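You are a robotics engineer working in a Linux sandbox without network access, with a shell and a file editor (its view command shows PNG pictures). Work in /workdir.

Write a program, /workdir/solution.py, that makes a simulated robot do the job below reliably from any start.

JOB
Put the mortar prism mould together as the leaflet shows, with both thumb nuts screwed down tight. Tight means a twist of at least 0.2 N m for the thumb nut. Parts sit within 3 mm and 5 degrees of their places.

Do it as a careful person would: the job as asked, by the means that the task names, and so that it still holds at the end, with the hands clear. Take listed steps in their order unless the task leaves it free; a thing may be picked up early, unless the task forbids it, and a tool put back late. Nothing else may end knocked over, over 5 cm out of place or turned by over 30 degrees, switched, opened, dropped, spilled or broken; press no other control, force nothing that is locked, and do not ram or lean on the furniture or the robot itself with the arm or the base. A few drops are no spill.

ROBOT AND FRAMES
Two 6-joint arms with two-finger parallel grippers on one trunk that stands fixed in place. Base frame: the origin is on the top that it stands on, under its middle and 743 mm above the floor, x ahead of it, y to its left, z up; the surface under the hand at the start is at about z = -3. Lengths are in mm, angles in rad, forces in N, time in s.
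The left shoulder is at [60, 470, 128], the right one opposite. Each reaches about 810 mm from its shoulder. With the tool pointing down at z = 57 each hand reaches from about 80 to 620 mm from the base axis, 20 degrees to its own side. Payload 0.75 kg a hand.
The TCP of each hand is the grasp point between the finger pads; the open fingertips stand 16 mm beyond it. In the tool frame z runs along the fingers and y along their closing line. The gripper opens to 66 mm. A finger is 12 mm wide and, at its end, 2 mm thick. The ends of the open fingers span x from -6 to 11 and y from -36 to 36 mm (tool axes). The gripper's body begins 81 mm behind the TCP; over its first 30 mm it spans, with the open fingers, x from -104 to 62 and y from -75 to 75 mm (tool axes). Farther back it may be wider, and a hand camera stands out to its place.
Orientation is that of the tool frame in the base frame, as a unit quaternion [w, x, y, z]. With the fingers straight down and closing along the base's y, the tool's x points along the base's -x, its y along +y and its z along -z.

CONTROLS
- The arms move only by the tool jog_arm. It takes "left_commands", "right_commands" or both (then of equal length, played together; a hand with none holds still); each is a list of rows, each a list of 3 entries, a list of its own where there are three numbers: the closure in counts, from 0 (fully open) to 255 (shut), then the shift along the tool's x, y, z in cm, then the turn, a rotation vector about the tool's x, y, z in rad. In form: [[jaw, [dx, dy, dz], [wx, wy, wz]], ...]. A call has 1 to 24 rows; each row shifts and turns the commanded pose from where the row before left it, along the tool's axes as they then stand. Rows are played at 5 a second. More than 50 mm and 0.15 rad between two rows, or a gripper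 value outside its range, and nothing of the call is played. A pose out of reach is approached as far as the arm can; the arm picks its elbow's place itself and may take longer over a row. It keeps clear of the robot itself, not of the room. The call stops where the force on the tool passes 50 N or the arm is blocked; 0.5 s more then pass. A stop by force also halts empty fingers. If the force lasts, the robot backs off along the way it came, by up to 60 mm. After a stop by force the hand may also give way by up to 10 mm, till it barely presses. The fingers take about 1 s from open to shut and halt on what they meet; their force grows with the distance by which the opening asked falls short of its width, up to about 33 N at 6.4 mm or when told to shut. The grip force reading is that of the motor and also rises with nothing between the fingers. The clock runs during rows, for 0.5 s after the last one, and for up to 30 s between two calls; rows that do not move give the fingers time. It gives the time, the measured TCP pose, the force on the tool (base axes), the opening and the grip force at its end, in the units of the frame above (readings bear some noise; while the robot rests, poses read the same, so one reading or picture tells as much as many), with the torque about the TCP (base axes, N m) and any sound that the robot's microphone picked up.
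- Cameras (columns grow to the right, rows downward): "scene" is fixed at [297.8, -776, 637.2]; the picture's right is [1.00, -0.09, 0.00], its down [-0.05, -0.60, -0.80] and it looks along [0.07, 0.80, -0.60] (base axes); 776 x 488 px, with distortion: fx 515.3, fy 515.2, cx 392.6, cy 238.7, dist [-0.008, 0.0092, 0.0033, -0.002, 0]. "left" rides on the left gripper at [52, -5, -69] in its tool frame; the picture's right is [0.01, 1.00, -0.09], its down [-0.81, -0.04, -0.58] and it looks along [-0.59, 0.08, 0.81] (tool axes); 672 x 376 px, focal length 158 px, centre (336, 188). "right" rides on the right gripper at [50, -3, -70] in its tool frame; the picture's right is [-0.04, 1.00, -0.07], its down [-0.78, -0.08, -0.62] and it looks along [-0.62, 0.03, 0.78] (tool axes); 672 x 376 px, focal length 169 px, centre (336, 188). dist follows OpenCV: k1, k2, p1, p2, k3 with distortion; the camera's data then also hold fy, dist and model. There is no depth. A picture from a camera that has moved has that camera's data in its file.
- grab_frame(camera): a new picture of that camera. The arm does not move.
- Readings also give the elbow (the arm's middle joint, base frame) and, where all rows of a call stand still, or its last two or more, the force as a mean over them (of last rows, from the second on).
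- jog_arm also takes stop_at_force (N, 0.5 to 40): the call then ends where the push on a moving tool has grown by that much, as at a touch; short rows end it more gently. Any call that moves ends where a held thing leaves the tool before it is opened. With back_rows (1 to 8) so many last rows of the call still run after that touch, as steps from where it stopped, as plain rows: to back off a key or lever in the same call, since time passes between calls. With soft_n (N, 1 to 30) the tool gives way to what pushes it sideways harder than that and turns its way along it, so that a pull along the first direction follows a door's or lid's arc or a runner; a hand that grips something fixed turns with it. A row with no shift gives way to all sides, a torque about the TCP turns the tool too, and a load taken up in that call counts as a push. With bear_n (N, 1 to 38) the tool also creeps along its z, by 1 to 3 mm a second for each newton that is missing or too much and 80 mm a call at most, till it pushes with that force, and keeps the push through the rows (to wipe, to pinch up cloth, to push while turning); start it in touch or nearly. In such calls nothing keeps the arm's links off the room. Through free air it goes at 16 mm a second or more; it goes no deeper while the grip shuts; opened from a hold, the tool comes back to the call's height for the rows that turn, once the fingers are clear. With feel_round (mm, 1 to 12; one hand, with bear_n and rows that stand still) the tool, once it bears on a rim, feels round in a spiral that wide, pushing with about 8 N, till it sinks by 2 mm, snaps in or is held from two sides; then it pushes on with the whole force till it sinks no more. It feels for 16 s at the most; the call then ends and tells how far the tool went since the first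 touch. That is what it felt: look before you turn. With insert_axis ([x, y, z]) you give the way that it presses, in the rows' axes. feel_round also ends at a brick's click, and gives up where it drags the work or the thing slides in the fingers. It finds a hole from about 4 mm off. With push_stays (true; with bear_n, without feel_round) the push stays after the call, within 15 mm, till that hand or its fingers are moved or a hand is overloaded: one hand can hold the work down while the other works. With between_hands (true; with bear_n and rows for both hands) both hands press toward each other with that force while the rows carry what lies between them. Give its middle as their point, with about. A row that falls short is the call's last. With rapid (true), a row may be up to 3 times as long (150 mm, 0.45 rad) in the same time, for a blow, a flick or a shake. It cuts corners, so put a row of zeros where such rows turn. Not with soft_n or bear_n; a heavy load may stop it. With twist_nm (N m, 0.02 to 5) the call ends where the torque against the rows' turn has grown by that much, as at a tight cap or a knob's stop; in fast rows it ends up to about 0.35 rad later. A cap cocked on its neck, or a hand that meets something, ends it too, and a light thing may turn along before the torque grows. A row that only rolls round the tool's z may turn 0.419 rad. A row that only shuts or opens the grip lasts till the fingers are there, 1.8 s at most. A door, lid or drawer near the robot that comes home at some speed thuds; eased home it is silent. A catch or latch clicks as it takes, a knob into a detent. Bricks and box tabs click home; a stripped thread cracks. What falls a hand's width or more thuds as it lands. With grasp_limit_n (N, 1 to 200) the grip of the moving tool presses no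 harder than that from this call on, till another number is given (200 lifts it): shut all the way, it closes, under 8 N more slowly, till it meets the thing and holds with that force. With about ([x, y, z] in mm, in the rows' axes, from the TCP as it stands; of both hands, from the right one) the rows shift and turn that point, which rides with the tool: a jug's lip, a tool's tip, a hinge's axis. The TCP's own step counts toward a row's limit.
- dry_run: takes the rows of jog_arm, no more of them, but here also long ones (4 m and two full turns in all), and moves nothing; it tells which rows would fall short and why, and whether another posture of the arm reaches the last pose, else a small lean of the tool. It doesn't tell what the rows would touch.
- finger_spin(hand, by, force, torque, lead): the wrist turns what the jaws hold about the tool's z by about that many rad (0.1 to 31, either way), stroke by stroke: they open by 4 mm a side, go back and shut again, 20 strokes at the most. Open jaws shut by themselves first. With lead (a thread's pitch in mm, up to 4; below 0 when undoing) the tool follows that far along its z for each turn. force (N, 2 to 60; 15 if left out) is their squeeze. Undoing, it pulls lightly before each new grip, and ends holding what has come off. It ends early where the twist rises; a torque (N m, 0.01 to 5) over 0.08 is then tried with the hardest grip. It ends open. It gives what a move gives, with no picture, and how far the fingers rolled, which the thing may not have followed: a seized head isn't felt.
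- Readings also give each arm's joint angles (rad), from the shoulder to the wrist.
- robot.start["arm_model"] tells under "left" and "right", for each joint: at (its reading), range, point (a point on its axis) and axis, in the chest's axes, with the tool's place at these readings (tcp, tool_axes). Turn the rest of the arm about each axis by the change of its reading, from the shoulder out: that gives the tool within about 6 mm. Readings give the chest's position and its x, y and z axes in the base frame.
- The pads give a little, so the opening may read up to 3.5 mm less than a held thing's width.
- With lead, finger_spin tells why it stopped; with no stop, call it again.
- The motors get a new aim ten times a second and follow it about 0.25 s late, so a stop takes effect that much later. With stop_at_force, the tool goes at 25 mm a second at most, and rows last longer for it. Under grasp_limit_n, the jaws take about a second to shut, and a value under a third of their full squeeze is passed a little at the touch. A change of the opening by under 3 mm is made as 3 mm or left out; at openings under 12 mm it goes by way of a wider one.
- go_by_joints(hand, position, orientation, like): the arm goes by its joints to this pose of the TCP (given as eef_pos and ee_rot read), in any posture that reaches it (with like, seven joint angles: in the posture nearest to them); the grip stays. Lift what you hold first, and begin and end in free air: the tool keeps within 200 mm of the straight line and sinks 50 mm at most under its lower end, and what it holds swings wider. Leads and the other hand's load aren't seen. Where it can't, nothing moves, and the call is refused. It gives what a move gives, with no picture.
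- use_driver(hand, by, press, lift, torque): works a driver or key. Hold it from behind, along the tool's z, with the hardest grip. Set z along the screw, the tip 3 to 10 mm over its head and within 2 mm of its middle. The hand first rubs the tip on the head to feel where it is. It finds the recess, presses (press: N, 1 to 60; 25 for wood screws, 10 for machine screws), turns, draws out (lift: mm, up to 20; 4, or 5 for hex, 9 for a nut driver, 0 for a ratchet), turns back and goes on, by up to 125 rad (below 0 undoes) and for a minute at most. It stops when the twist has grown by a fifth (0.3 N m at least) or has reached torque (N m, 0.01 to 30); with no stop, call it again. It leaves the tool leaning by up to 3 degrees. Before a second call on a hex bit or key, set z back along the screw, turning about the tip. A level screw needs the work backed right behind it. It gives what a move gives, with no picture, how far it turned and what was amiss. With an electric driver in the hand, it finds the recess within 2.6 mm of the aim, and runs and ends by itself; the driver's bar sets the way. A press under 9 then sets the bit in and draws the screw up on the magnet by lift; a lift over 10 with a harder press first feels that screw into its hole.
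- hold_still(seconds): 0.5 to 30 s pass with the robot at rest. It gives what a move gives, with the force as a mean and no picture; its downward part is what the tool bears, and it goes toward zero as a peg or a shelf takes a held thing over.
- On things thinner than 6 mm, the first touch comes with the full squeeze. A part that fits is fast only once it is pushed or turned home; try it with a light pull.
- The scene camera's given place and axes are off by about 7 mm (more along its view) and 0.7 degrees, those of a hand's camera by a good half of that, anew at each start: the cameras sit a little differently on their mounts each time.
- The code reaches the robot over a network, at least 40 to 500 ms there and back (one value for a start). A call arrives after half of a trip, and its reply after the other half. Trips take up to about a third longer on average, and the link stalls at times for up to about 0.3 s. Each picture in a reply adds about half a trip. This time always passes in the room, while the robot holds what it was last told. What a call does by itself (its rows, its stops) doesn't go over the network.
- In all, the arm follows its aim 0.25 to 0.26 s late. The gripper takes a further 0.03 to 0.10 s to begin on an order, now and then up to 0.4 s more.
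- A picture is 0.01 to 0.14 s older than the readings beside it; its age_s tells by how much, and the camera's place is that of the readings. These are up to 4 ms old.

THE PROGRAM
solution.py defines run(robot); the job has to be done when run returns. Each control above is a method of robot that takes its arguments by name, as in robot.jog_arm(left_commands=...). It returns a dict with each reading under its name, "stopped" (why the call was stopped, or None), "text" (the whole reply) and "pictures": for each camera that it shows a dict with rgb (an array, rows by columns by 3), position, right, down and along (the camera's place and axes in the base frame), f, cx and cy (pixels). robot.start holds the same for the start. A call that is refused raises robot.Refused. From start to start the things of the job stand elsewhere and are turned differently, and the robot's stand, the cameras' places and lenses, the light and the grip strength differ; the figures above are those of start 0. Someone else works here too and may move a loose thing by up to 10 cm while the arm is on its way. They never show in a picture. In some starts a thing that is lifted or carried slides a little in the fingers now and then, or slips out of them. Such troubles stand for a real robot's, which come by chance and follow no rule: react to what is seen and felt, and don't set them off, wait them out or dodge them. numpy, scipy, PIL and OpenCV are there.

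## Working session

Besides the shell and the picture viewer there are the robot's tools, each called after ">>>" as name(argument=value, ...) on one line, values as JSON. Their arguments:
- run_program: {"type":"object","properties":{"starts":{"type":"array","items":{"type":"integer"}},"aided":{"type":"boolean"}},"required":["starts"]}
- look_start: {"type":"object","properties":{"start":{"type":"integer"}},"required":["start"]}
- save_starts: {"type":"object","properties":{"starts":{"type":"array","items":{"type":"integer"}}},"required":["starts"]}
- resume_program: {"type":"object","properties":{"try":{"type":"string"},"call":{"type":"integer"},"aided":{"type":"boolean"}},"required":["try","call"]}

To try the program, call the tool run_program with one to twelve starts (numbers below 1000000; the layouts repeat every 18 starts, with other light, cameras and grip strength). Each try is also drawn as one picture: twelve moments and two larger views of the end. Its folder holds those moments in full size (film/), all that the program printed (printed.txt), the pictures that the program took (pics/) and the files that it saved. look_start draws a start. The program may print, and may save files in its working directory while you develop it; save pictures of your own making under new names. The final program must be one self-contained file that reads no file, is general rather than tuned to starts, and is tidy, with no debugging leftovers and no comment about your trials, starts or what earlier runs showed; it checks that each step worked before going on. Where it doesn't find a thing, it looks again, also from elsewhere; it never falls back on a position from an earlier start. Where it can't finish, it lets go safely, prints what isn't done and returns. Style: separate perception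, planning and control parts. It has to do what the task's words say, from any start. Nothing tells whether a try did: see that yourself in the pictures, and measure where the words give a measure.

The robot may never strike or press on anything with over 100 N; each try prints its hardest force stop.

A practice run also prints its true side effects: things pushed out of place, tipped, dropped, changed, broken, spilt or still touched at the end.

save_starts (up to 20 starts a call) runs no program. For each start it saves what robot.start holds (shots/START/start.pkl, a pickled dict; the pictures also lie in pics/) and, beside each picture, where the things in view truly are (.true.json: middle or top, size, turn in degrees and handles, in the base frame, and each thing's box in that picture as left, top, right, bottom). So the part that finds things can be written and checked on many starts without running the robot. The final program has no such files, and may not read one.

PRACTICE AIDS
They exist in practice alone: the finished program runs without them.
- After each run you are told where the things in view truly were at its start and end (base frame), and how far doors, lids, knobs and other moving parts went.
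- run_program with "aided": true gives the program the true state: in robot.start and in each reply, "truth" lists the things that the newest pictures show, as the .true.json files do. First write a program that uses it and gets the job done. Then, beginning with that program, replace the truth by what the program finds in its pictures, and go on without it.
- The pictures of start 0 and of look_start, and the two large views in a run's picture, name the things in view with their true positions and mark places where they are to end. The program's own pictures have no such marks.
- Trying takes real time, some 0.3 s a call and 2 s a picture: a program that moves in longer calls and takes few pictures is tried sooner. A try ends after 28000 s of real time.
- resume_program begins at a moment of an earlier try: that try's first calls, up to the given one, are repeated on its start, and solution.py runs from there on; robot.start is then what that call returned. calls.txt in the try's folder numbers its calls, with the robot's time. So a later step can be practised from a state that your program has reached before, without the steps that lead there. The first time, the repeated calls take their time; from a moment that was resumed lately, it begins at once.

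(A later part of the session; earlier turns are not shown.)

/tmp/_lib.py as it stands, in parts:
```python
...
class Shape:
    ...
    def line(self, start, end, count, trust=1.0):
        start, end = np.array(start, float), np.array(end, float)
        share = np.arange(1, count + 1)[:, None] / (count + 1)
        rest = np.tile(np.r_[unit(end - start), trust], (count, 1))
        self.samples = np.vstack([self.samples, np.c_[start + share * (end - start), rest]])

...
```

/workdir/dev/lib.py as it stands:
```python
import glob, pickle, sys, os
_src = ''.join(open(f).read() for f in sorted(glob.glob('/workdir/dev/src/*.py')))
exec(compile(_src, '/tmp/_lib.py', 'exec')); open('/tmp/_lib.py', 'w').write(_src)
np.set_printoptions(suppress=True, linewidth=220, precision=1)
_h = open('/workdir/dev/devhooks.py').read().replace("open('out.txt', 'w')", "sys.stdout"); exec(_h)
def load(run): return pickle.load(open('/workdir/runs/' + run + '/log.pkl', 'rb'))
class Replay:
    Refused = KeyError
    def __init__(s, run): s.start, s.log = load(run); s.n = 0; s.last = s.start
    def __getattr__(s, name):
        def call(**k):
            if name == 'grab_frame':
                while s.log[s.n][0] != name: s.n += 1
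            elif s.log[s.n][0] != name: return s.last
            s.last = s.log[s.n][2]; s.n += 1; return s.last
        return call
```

>>> run_program(starts=[18,19,20,21,22,23,24,25,26,27,28,29], aided=true)

```text
start 18: the program ran to its end; ended at 93 s after 40 calls; force stops 0; side effects: none; picture: runs/013_start18/film.png
truly, at the start (base frame, mm): mould base middle [349.0, 54.0, 13.0], turned -178.0 degrees; end plate middle [373.0, -175.0, 16.0], turned -91.0 degrees; end plate middle [384.0, -351.0, 16.0], turned 61.0 degrees; mould divider middle [294.0, 315.0, 25.0], turned 5.0 degrees; mould divider middle [298.0, 271.0, 25.0], turned 5.0 degrees; mould divider middle [301.0, 228.0, 25.0], turned 5.0 degrees; mould divider middle [305.0, 184.0, 25.0], turned 5.0 degrees; thumb nut middle [250.0, 405.0, 10.0], turned 94.0 degrees; thumb nut middle [290.0, 358.0, 14.0], turned 90.0 degrees; leaflet middle [689.0, -99.0, 140.0], turned -84.0 degrees
truly, at the end (base frame, mm): mould base middle [349.0, 54.0, 13.0], turned -178.0 degrees; end plate middle [373.0, -175.0, 16.0], turned -91.0 degrees; end plate middle [384.0, -351.0, 16.0], turned 61.0 degrees; mould divider middle [294.0, 315.0, 25.0], turned 5.0 degrees; mould divider middle [298.0, 271.0, 25.0], turned 5.0 degrees; mould divider middle [301.0, 228.0, 25.0], turned 5.0 degrees; mould divider middle [305.0, 184.0, 25.0], turned 5.0 degrees; thumb nut middle [250.0, 405.0, 10.0], turned 94.0 degrees; thumb nut middle [290.0, 358.0, 14.0], turned 90.0 degrees

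start 19: the program ran to its end; ended at 85 s after 39 calls; force stops 0; side effects: none; picture: runs/013_start19/film.png
truly, at the start (base frame, mm): mould base middle [365.0, -118.0, 8.0], turned -176.0 degrees; end plate middle [279.0, -360.0, 12.0], turned 82.0 degrees; end plate middle [238.0, -498.0, 12.0], turned 177.0 degrees; mould divider middle [264.0, 204.0, 22.0], turned -3.0 degrees; mould divider middle [273.0, 157.0, 22.0], turned -3.0 degrees; mould divider middle [259.0, 109.0, 22.0], turned -3.0 degrees; mould divider middle [257.0, 61.0, 22.0], turned -3.0 degrees; thumb nut middle [533.0, 73.0, 5.0], turned -16.0 degrees; thumb nut middle [279.0, 19.0, 11.0], turned -117.0 degrees; leaflet middle [646.0, -167.0, 115.0], turned -95.0 degrees
truly, at the end (base frame, mm): mould base middle [365.0, -118.0, 8.0], turned -176.0 degrees; end plate middle [279.0, -360.0, 12.0], turned 82.0 degrees; end plate middle [238.0, -498.0, 12.0], turned 177.0 degrees; mould divider middle [264.0, 204.0, 22.0], turned -3.0 degrees; mould divider middle [273.0, 157.0, 22.0], turned -3.0 degrees; mould divider middle [259.0, 109.0, 22.0], turned -3.0 degrees; mould divider middle [257.0, 61.0, 22.0], turned -3.0 degrees; thumb nut middle [533.0, 73.0, 5.0], turned -16.0 degrees; thumb nut middle [279.0, 19.0, 11.0], turned -117.0 degrees; leaflet middle [646.0, -167.0, 115.0], turned -95.0 degrees

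start 20: the program ran to its end; ended at 86 s after 40 calls; force stops 0; side effects: none; picture: runs/013_start20/film.png
truly, at the start (base frame, mm): mould base middle [275.0, 34.0, 10.0], turned 8.0 degrees; end plate middle [334.0, -202.0, 14.0], turned -111.0 degrees; end plate middle [263.0, -392.0, 14.0], turned -159.0 degrees; mould divider middle [279.0, 339.0, 23.0], turned 2.0 degrees; mould divider middle [281.0, 293.0, 23.0], turned 2.0 degrees; mould divider middle [283.0, 248.0, 23.0], turned 2.0 degrees; mould divider middle [284.0, 203.0, 23.0], turned 2.0 degrees; thumb nut middle [479.0, 46.0, 7.0], turned 170.0 degrees; thumb nut middle [488.0, 188.0, 7.0], turned -116.0 degrees; leaflet middle [649.0, 74.0, 129.0], turned -88.0 degrees
truly, at the end (base frame, mm): mould base middle [275.0, 34.0, 10.0], turned 8.0 degrees; end plate middle [334.0, -202.0, 14.0], turned -111.0 degrees; end plate middle [263.0, -392.0, 14.0], turned -159.0 degrees; mould divider middle [279.0, 339.0, 23.0], turned 2.0 degrees; mould divider middle [281.0, 293.0, 23.0], turned 2.0 degrees; mould divider middle [283.0, 248.0, 23.0], turned 2.0 degrees; mould divider middle [284.0, 203.0, 23.0], turned 2.0 degrees; thumb nut middle [479.0, 46.0, 7.0], turned 170.0 degrees; thumb nut middle [488.0, 188.0, 7.0], turned -116.0 degrees; leaflet middle [649.0, 74.0, 129.0], turned -88.0 degrees

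start 21: the program ran to its end; ended at 94 s after 40 calls; force stops 0; side effects: none; picture: runs/013_start21/film.png
truly, at the start (base frame, mm): mould base middle [370.0, 0.0, 17.0], turned 169.0 degrees; end plate middle [352.0, -238.0, 21.0], turned -96.0 degrees; end plate middle [347.0, -408.0, 21.0], turned 132.0 degrees; mould divider middle [313.0, 348.0, 30.0], turned 3.0 degrees; mould divider middle [315.0, 300.0, 30.0], turned 3.0 degrees; mould divider middle [318.0, 252.0, 30.0], turned 3.0 degrees; mould divider middle [320.0, 203.0, 30.0], turned 3.0 degrees; thumb nut middle [502.0, 275.0, 18.0], turned -27.0 degrees; thumb nut middle [539.0, 382.0, 13.0], turned -109.0 degrees
truly, at the end (base frame, mm): mould base middle [370.0, 0.0, 17.0], turned 169.0 degrees; end plate middle [352.0, -238.0, 21.0], turned -96.0 degrees; end plate middle [347.0, -408.0, 21.0], turned 132.0 degrees; mould divider middle [313.0, 348.0, 30.0], turned 3.0 degrees; mould divider middle [315.0, 300.0, 30.0], turned 3.0 degrees; mould divider middle [318.0, 252.0, 30.0], turned 3.0 degrees; mould divider middle [320.0, 203.0, 30.0], turned 3.0 degrees; thumb nut middle [502.0, 275.0, 18.0], turned -27.0 degrees; thumb nut middle [539.0, 382.0, 13.0], turned -109.0 degrees

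start 22: the program ran to its end; ended at 90 s after 40 calls; force stops 0; side effects: none; picture: runs/013_start22/film.png
truly, at the start (base frame, mm): mould base middle [228.0, 39.0, 7.0], turned -173.0 degrees; end plate middle [378.0, -326.0, 10.0], turned -45.0 degrees; end plate middle [402.0, -203.0, 10.0], turned -108.0 degrees; mould divider middle [302.0, 395.0, 19.0], turned 5.0 degrees; mould divider middle [306.0, 353.0, 19.0], turned 5.0 degrees; mould divider middle [310.0, 310.0, 19.0], turned 5.0 degrees; mould divider middle [313.0, 268.0, 19.0], turned 5.0 degrees; thumb nut middle [475.0, 157.0, 3.0], turned -69.0 degrees; thumb nut middle [516.0, 356.0, 3.0], turned -50.0 degrees; leaflet middle [684.0, 193.0, 117.0], turned -82.0 degrees
truly, at the end (base frame, mm): mould base middle [228.0, 39.0, 7.0], turned -173.0 degrees; end plate middle [378.0, -326.0, 10.0], turned -45.0 degrees; end plate middle [402.0, -203.0, 10.0], turned -108.0 degrees; mould divider middle [302.0, 395.0, 19.0], turned 5.0 degrees; mould divider middle [306.0, 353.0, 19.0], turned 5.0 degrees; mould divider middle [310.0, 310.0, 19.0], turned 5.0 degrees; mould divider middle [313.0, 268.0, 19.0], turned 5.0 degrees; thumb nut middle [475.0, 157.0, 3.0], turned -69.0 degrees; thumb nut middle [516.0, 356.0, 3.0], turned -50.0 degrees

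start 23: the program ran to its end; ended at 89 s after 40 calls; force stops 0; side effects: none; picture: runs/013_start23/film.png
truly, at the start (base frame, mm): mould base middle [243.0, -6.0, 11.0], turned 85.0 degrees; end plate middle [392.0, -238.0, 15.0], turned -17.0 degrees; end plate middle [150.0, -265.0, 15.0], turned -21.0 degrees; mould divider middle [327.0, 367.0, 25.0], turned -5.0 degrees; mould divider middle [323.0, 319.0, 25.0], turned -5.0 degrees; mould divider middle [319.0, 271.0, 25.0], turned -5.0 degrees; mould divider middle [315.0, 223.0, 25.0], turned -5.0 degrees; thumb nut middle [423.0, 26.0, 8.0], turned 95.0 degrees; thumb nut middle [543.0, 417.0, 7.0], turned -144.0 degrees; leaflet middle [592.0, -122.0, 123.0], turned -98.0 degrees
truly, at the end (base frame, mm): mould base middle [243.0, -6.0, 11.0], turned 85.0 degrees; end plate middle [392.0, -238.0, 15.0], turned -17.0 degrees; end plate middle [150.0, -265.0, 15.0], turned -21.0 degrees; mould divider middle [327.0, 367.0, 25.0], turned -5.0 degrees; mould divider middle [323.0, 319.0, 25.0], turned -5.0 degrees; mould divider middle [319.0, 271.0, 25.0], turned -5.0 degrees; mould divider middle [315.0, 223.0, 25.0], turned -5.0 degrees; thumb nut middle [543.0, 417.0, 7.0], turned -144.0 degrees; leaflet middle [592.0, -122.0, 123.0], turned -98.0 degrees

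start 24: the program ran to its end; ended at 98 s after 40 calls; force stops 0; side effects: none; picture: runs/013_start24/film.png
truly, at the start (base frame, mm): mould base middle [389.0, -25.0, 10.0], turned -20.0 degrees; end plate middle [193.0, -268.0, 14.0], turned 61.0 degrees; end plate middle [332.0, -429.0, 14.0], turned -103.0 degrees; mould divider middle [322.0, 276.0, 22.0], turned 2.0 degrees; mould divider middle [323.0, 232.0, 22.0], turned 2.0 degrees; mould divider middle [325.0, 189.0, 22.0], turned 2.0 degrees; mould divider middle [326.0, 145.0, 22.0], turned 2.0 degrees; thumb nut middle [260.0, 326.0, 7.0], turned 140.0 degrees; thumb nut middle [431.0, 360.0, 7.0], turned -163.0 degrees; leaflet middle [686.0, -170.0, 119.0], turned -79.0 degrees
truly, at the end (base frame, mm): mould base middle [389.0, -25.0, 10.0], turned -20.0 degrees; end plate middle [193.0, -268.0, 14.0], turned 61.0 degrees; end plate middle [332.0, -429.0, 14.0], turned -103.0 degrees; mould divider middle [322.0, 276.0, 22.0], turned 2.0 degrees; mould divider middle [323.0, 232.0, 22.0], turned 2.0 degrees; mould divider middle [325.0, 189.0, 22.0], turned 2.0 degrees; mould divider middle [326.0, 145.0, 22.0], turned 2.0 degrees; thumb nut middle [260.0, 326.0, 7.0], turned 140.0 degrees; thumb nut middle [431.0, 360.0, 7.0], turned -163.0 degrees

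start 25: the program ran to its end; ended at 101 s after 40 calls; force stops 0; side effects: none; picture: runs/013_start25/film.png
truly, at the start (base frame, mm): mould base middle [344.0, -39.0, 14.0], turned -38.0 degrees; end plate middle [366.0, -302.0, 17.0], turned -105.0 degrees; end plate middle [205.0, -437.0, 17.0], turned 178.0 degrees; mould divider middle [229.0, 270.0, 26.0], turned 5.0 degrees; mould divider middle [228.0, 228.0, 26.0], turned 5.0 degrees; mould divider middle [232.0, 184.0, 26.0], turned 5.0 degrees; mould divider middle [236.0, 140.0, 26.0], turned 5.0 degrees; thumb nut middle [384.0, 297.0, 16.0], turned -21.0 degrees; thumb nut middle [251.0, 340.0, 11.0], turned 34.0 degrees; leaflet middle [643.0, -139.0, 127.0], turned -87.0 degrees
truly, at the end (base frame, mm): mould base middle [344.0, -39.0, 14.0], turned -38.0 degrees; end plate middle [366.0, -302.0, 17.0], turned -105.0 degrees; end plate middle [205.0, -437.0, 17.0], turned 178.0 degrees; mould divider middle [229.0, 270.0, 26.0], turned 5.0 degrees; mould divider middle [228.0, 228.0, 26.0], turned 5.0 degrees; mould divider middle [232.0, 184.0, 26.0], turned 5.0 degrees; mould divider middle [236.0, 140.0, 26.0], turned 5.0 degrees; thumb nut middle [384.0, 297.0, 16.0], turned -21.0 degrees; thumb nut middle [251.0, 340.0, 11.0], turned 34.0 degrees; leaflet middle [643.0, -139.0, 127.0], turned -87.0 degrees

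start 26: the program ran to its end; ended at 87 s after 40 calls; force stops 0; side effects: none; picture: runs/013_start26/film.png
truly, at the start (base frame, mm): mould base middle [310.0, -62.0, 9.0], turned -37.0 degrees; end plate middle [335.0, -291.0, 13.0], turned -86.0 degrees; end plate middle [352.0, -382.0, 13.0], turned -50.0 degrees; mould divider middle [306.0, 283.0, 21.0], turned 0.0 degrees; mould divider middle [311.0, 236.0, 21.0], turned 0.0 degrees; mould divider middle [311.0, 190.0, 21.0], turned 0.0 degrees; mould divider middle [311.0, 145.0, 21.0], turned 0.0 degrees; thumb nut middle [518.0, 179.0, 5.0], turned -131.0 degrees; thumb nut middle [382.0, 337.0, 5.0], turned 8.0 degrees; leaflet middle [663.0, -16.0, 123.0], turned -83.0 degrees
truly, at the end (base frame, mm): mould base middle [310.0, -62.0, 9.0], turned -37.0 degrees; end plate middle [335.0, -291.0, 13.0], turned -86.0 degrees; end plate middle [352.0, -382.0, 13.0], turned -50.0 degrees; mould divider middle [306.0, 283.0, 21.0], turned 0.0 degrees; mould divider middle [311.0, 236.0, 21.0], turned 0.0 degrees; mould divider middle [311.0, 190.0, 21.0], turned 0.0 degrees; mould divider middle [311.0, 145.0, 21.0], turned 0.0 degrees; thumb nut middle [518.0, 179.0, 5.0], turned -131.0 degrees; thumb nut middle [382.0, 337.0, 5.0], turned 8.0 degrees; leaflet middle [663.0, -16.0, 123.0], turned -83.0 degrees

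start 27: the program ran to its end; ended at 88 s after 39 calls; force stops 0; side effects: none; picture: runs/013_start27/film.png
truly, at the start (base frame, mm): mould base middle [314.0, -98.0, 11.0], turned 85.0 degrees; end plate middle [261.0, -304.0, 16.0], turned 97.0 degrees; end plate middle [268.0, -402.0, 16.0], turned -86.0 degrees; mould divider middle [224.0, 273.0, 25.0], turned 2.0 degrees; mould divider middle [232.0, 225.0, 25.0], turned 2.0 degrees; mould divider middle [228.0, 174.0, 25.0], turned 2.0 degrees; mould divider middle [230.0, 125.0, 25.0], turned 2.0 degrees; thumb nut middle [401.0, 84.0, 8.0], turned 8.0 degrees; thumb nut middle [180.0, 307.0, 12.0], turned 67.0 degrees; leaflet middle [630.0, 33.0, 124.0], turned -87.0 degrees
truly, at the end (base frame, mm): mould base middle [314.0, -98.0, 11.0], turned 85.0 degrees; end plate middle [261.0, -304.0, 16.0], turned 97.0 degrees; end plate middle [268.0, -402.0, 16.0], turned -86.0 degrees; mould divider middle [224.0, 273.0, 25.0], turned 2.0 degrees; mould divider middle [232.0, 225.0, 25.0], turned 2.0 degrees; mould divider middle [228.0, 174.0, 25.0], turned 2.0 degrees; mould divider middle [230.0, 125.0, 25.0], turned 2.0 degrees; thumb nut middle [401.0, 84.0, 8.0], turned 8.0 degrees; thumb nut middle [180.0, 307.0, 12.0], turned 67.0 degrees; leaflet middle [630.0, 33.0, 124.0], turned -87.0 degrees

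start 28: the program ran to its end; ended at 96 s after 40 calls; force stops 0; side effects: none; picture: runs/013_start28/film.png
truly, at the start (base frame, mm): mould base middle [291.0, 0.0, 12.0], turned 178.0 degrees; end plate middle [400.0, -176.0, 16.0], turned 110.0 degrees; end plate middle [159.0, -232.0, 16.0], turned -166.0 degrees; mould divider middle [304.0, 350.0, 25.0], turned -3.0 degrees; mould divider middle [302.0, 304.0, 25.0], turned -3.0 degrees; mould divider middle [299.0, 258.0, 25.0], turned -3.0 degrees; mould divider middle [297.0, 211.0, 25.0], turned -3.0 degrees; thumb nut middle [229.0, 433.0, 9.0], turned 67.0 degrees; thumb nut middle [509.0, 249.0, 9.0], turned -2.0 degrees; leaflet middle [659.0, -60.0, 126.0], turned -99.0 degrees
truly, at the end (base frame, mm): mould base middle [291.0, 0.0, 12.0], turned 178.0 degrees; end plate middle [400.0, -176.0, 16.0], turned 110.0 degrees; end plate middle [159.0, -232.0, 16.0], turned -166.0 degrees; mould divider middle [304.0, 350.0, 25.0], turned -3.0 degrees; mould divider middle [302.0, 304.0, 25.0], turned -3.0 degrees; mould divider middle [299.0, 258.0, 25.0], turned -3.0 degrees; mould divider middle [297.0, 211.0, 25.0], turned -3.0 degrees; thumb nut middle [229.0, 433.0, 9.0], turned 67.0 degrees; thumb nut middle [509.0, 249.0, 9.0], turned -2.0 degrees; leaflet middle [659.0, -60.0, 126.0], turned -99.0 degrees

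start 29: the program ran to its end; ended at 87 s after 40 calls; force stops 0; side effects: none; picture: runs/013_start29/film.png
truly, at the start (base frame, mm): mould base middle [163.0, -27.0, 9.0], turned -92.0 degrees; end plate middle [207.0, -253.0, 12.0], turned -113.0 degrees; end plate middle [362.0, -289.0, 12.0], turned -59.0 degrees; mould divider middle [190.0, 293.0, 21.0], turned 1.0 degrees; mould divider middle [191.0, 249.0, 21.0], turned 1.0 degrees; mould divider middle [192.0, 205.0, 21.0], turned 1.0 degrees; mould divider middle [193.0, 161.0, 21.0], turned 1.0 degrees; thumb nut middle [272.0, 357.0, 5.0], turned 60.0 degrees; thumb nut middle [371.0, 222.0, 5.0], turned -82.0 degrees; leaflet middle [573.0, -26.0, 124.0], turned -83.0 degrees
truly, at the end (base frame, mm): mould base middle [163.0, -27.0, 9.0], turned -92.0 degrees; end plate middle [207.0, -253.0, 12.0], turned -113.0 degrees; end plate middle [362.0, -289.0, 12.0], turned -59.0 degrees; mould divider middle [190.0, 293.0, 21.0], turned 1.0 degrees; mould divider middle [191.0, 249.0, 21.0], turned 1.0 degrees; mould divider middle [192.0, 205.0, 21.0], turned 1.0 degrees; mould divider middle [193.0, 161.0, 21.0], turned 1.0 degrees; thumb nut middle [272.0, 357.0, 5.0], turned 60.0 degrees; thumb nut middle [371.0, 222.0, 5.0], turned -82.0 degrees; leaflet middle [573.0, -26.0, 124.0], turned -83.0 degrees
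```

```bash
cd /workdir/dev; python3 - <<'E'
from lib import *
ims=[]
for n,i in ((18,2),(19,6),(20,15),(21,3),(22,5),(23,14),(24,12),(26,7)):
    st,L=load(f'013_start{n}'); P=[r['pictures'][k['camera']] for nm,k,r in L if nm=='grab_frame']; rgb=P[i]['rgb']
    g=cv2.cvtColor(rgb,cv2.COLOR_RGB2GRAY); logs=np.log(cv2.GaussianBlur(rgb.astype(np.float32),(0,0),.6)+15); w=logs[...,0]-logs[...,2]
    w8=(w*200+50).clip(0,255).astype(np.uint8)
    im=np.ascontiguousarray(rgb[...,::-1]); im2=im.copy()
    for src,c in ((g,(0,255,0)),(w8,(0,0,255))):
        S=cv2.createLineSegmentDetector().detect(src)[0][:,0]
        for s in S:
            if np.hypot(*(s[:2]-s[2:]))>25: cv2.line(im2,s[:2].round().astype(int),s[2:].round().astype(int),c,1)
    ims.append(np.hstack([im2,cv2.cvtColor(w8,cv2.COLOR_GRAY2BGR)]))
cv2.imwrite('/tmp/a.png',cv2.resize(np.hstack([np.vstack(ims[:4]),np.vstack(ims[4:])]),None,fx=.72,fy=.72,interpolation=cv2.INTER_AREA))
E
```

```text
(no output)
```

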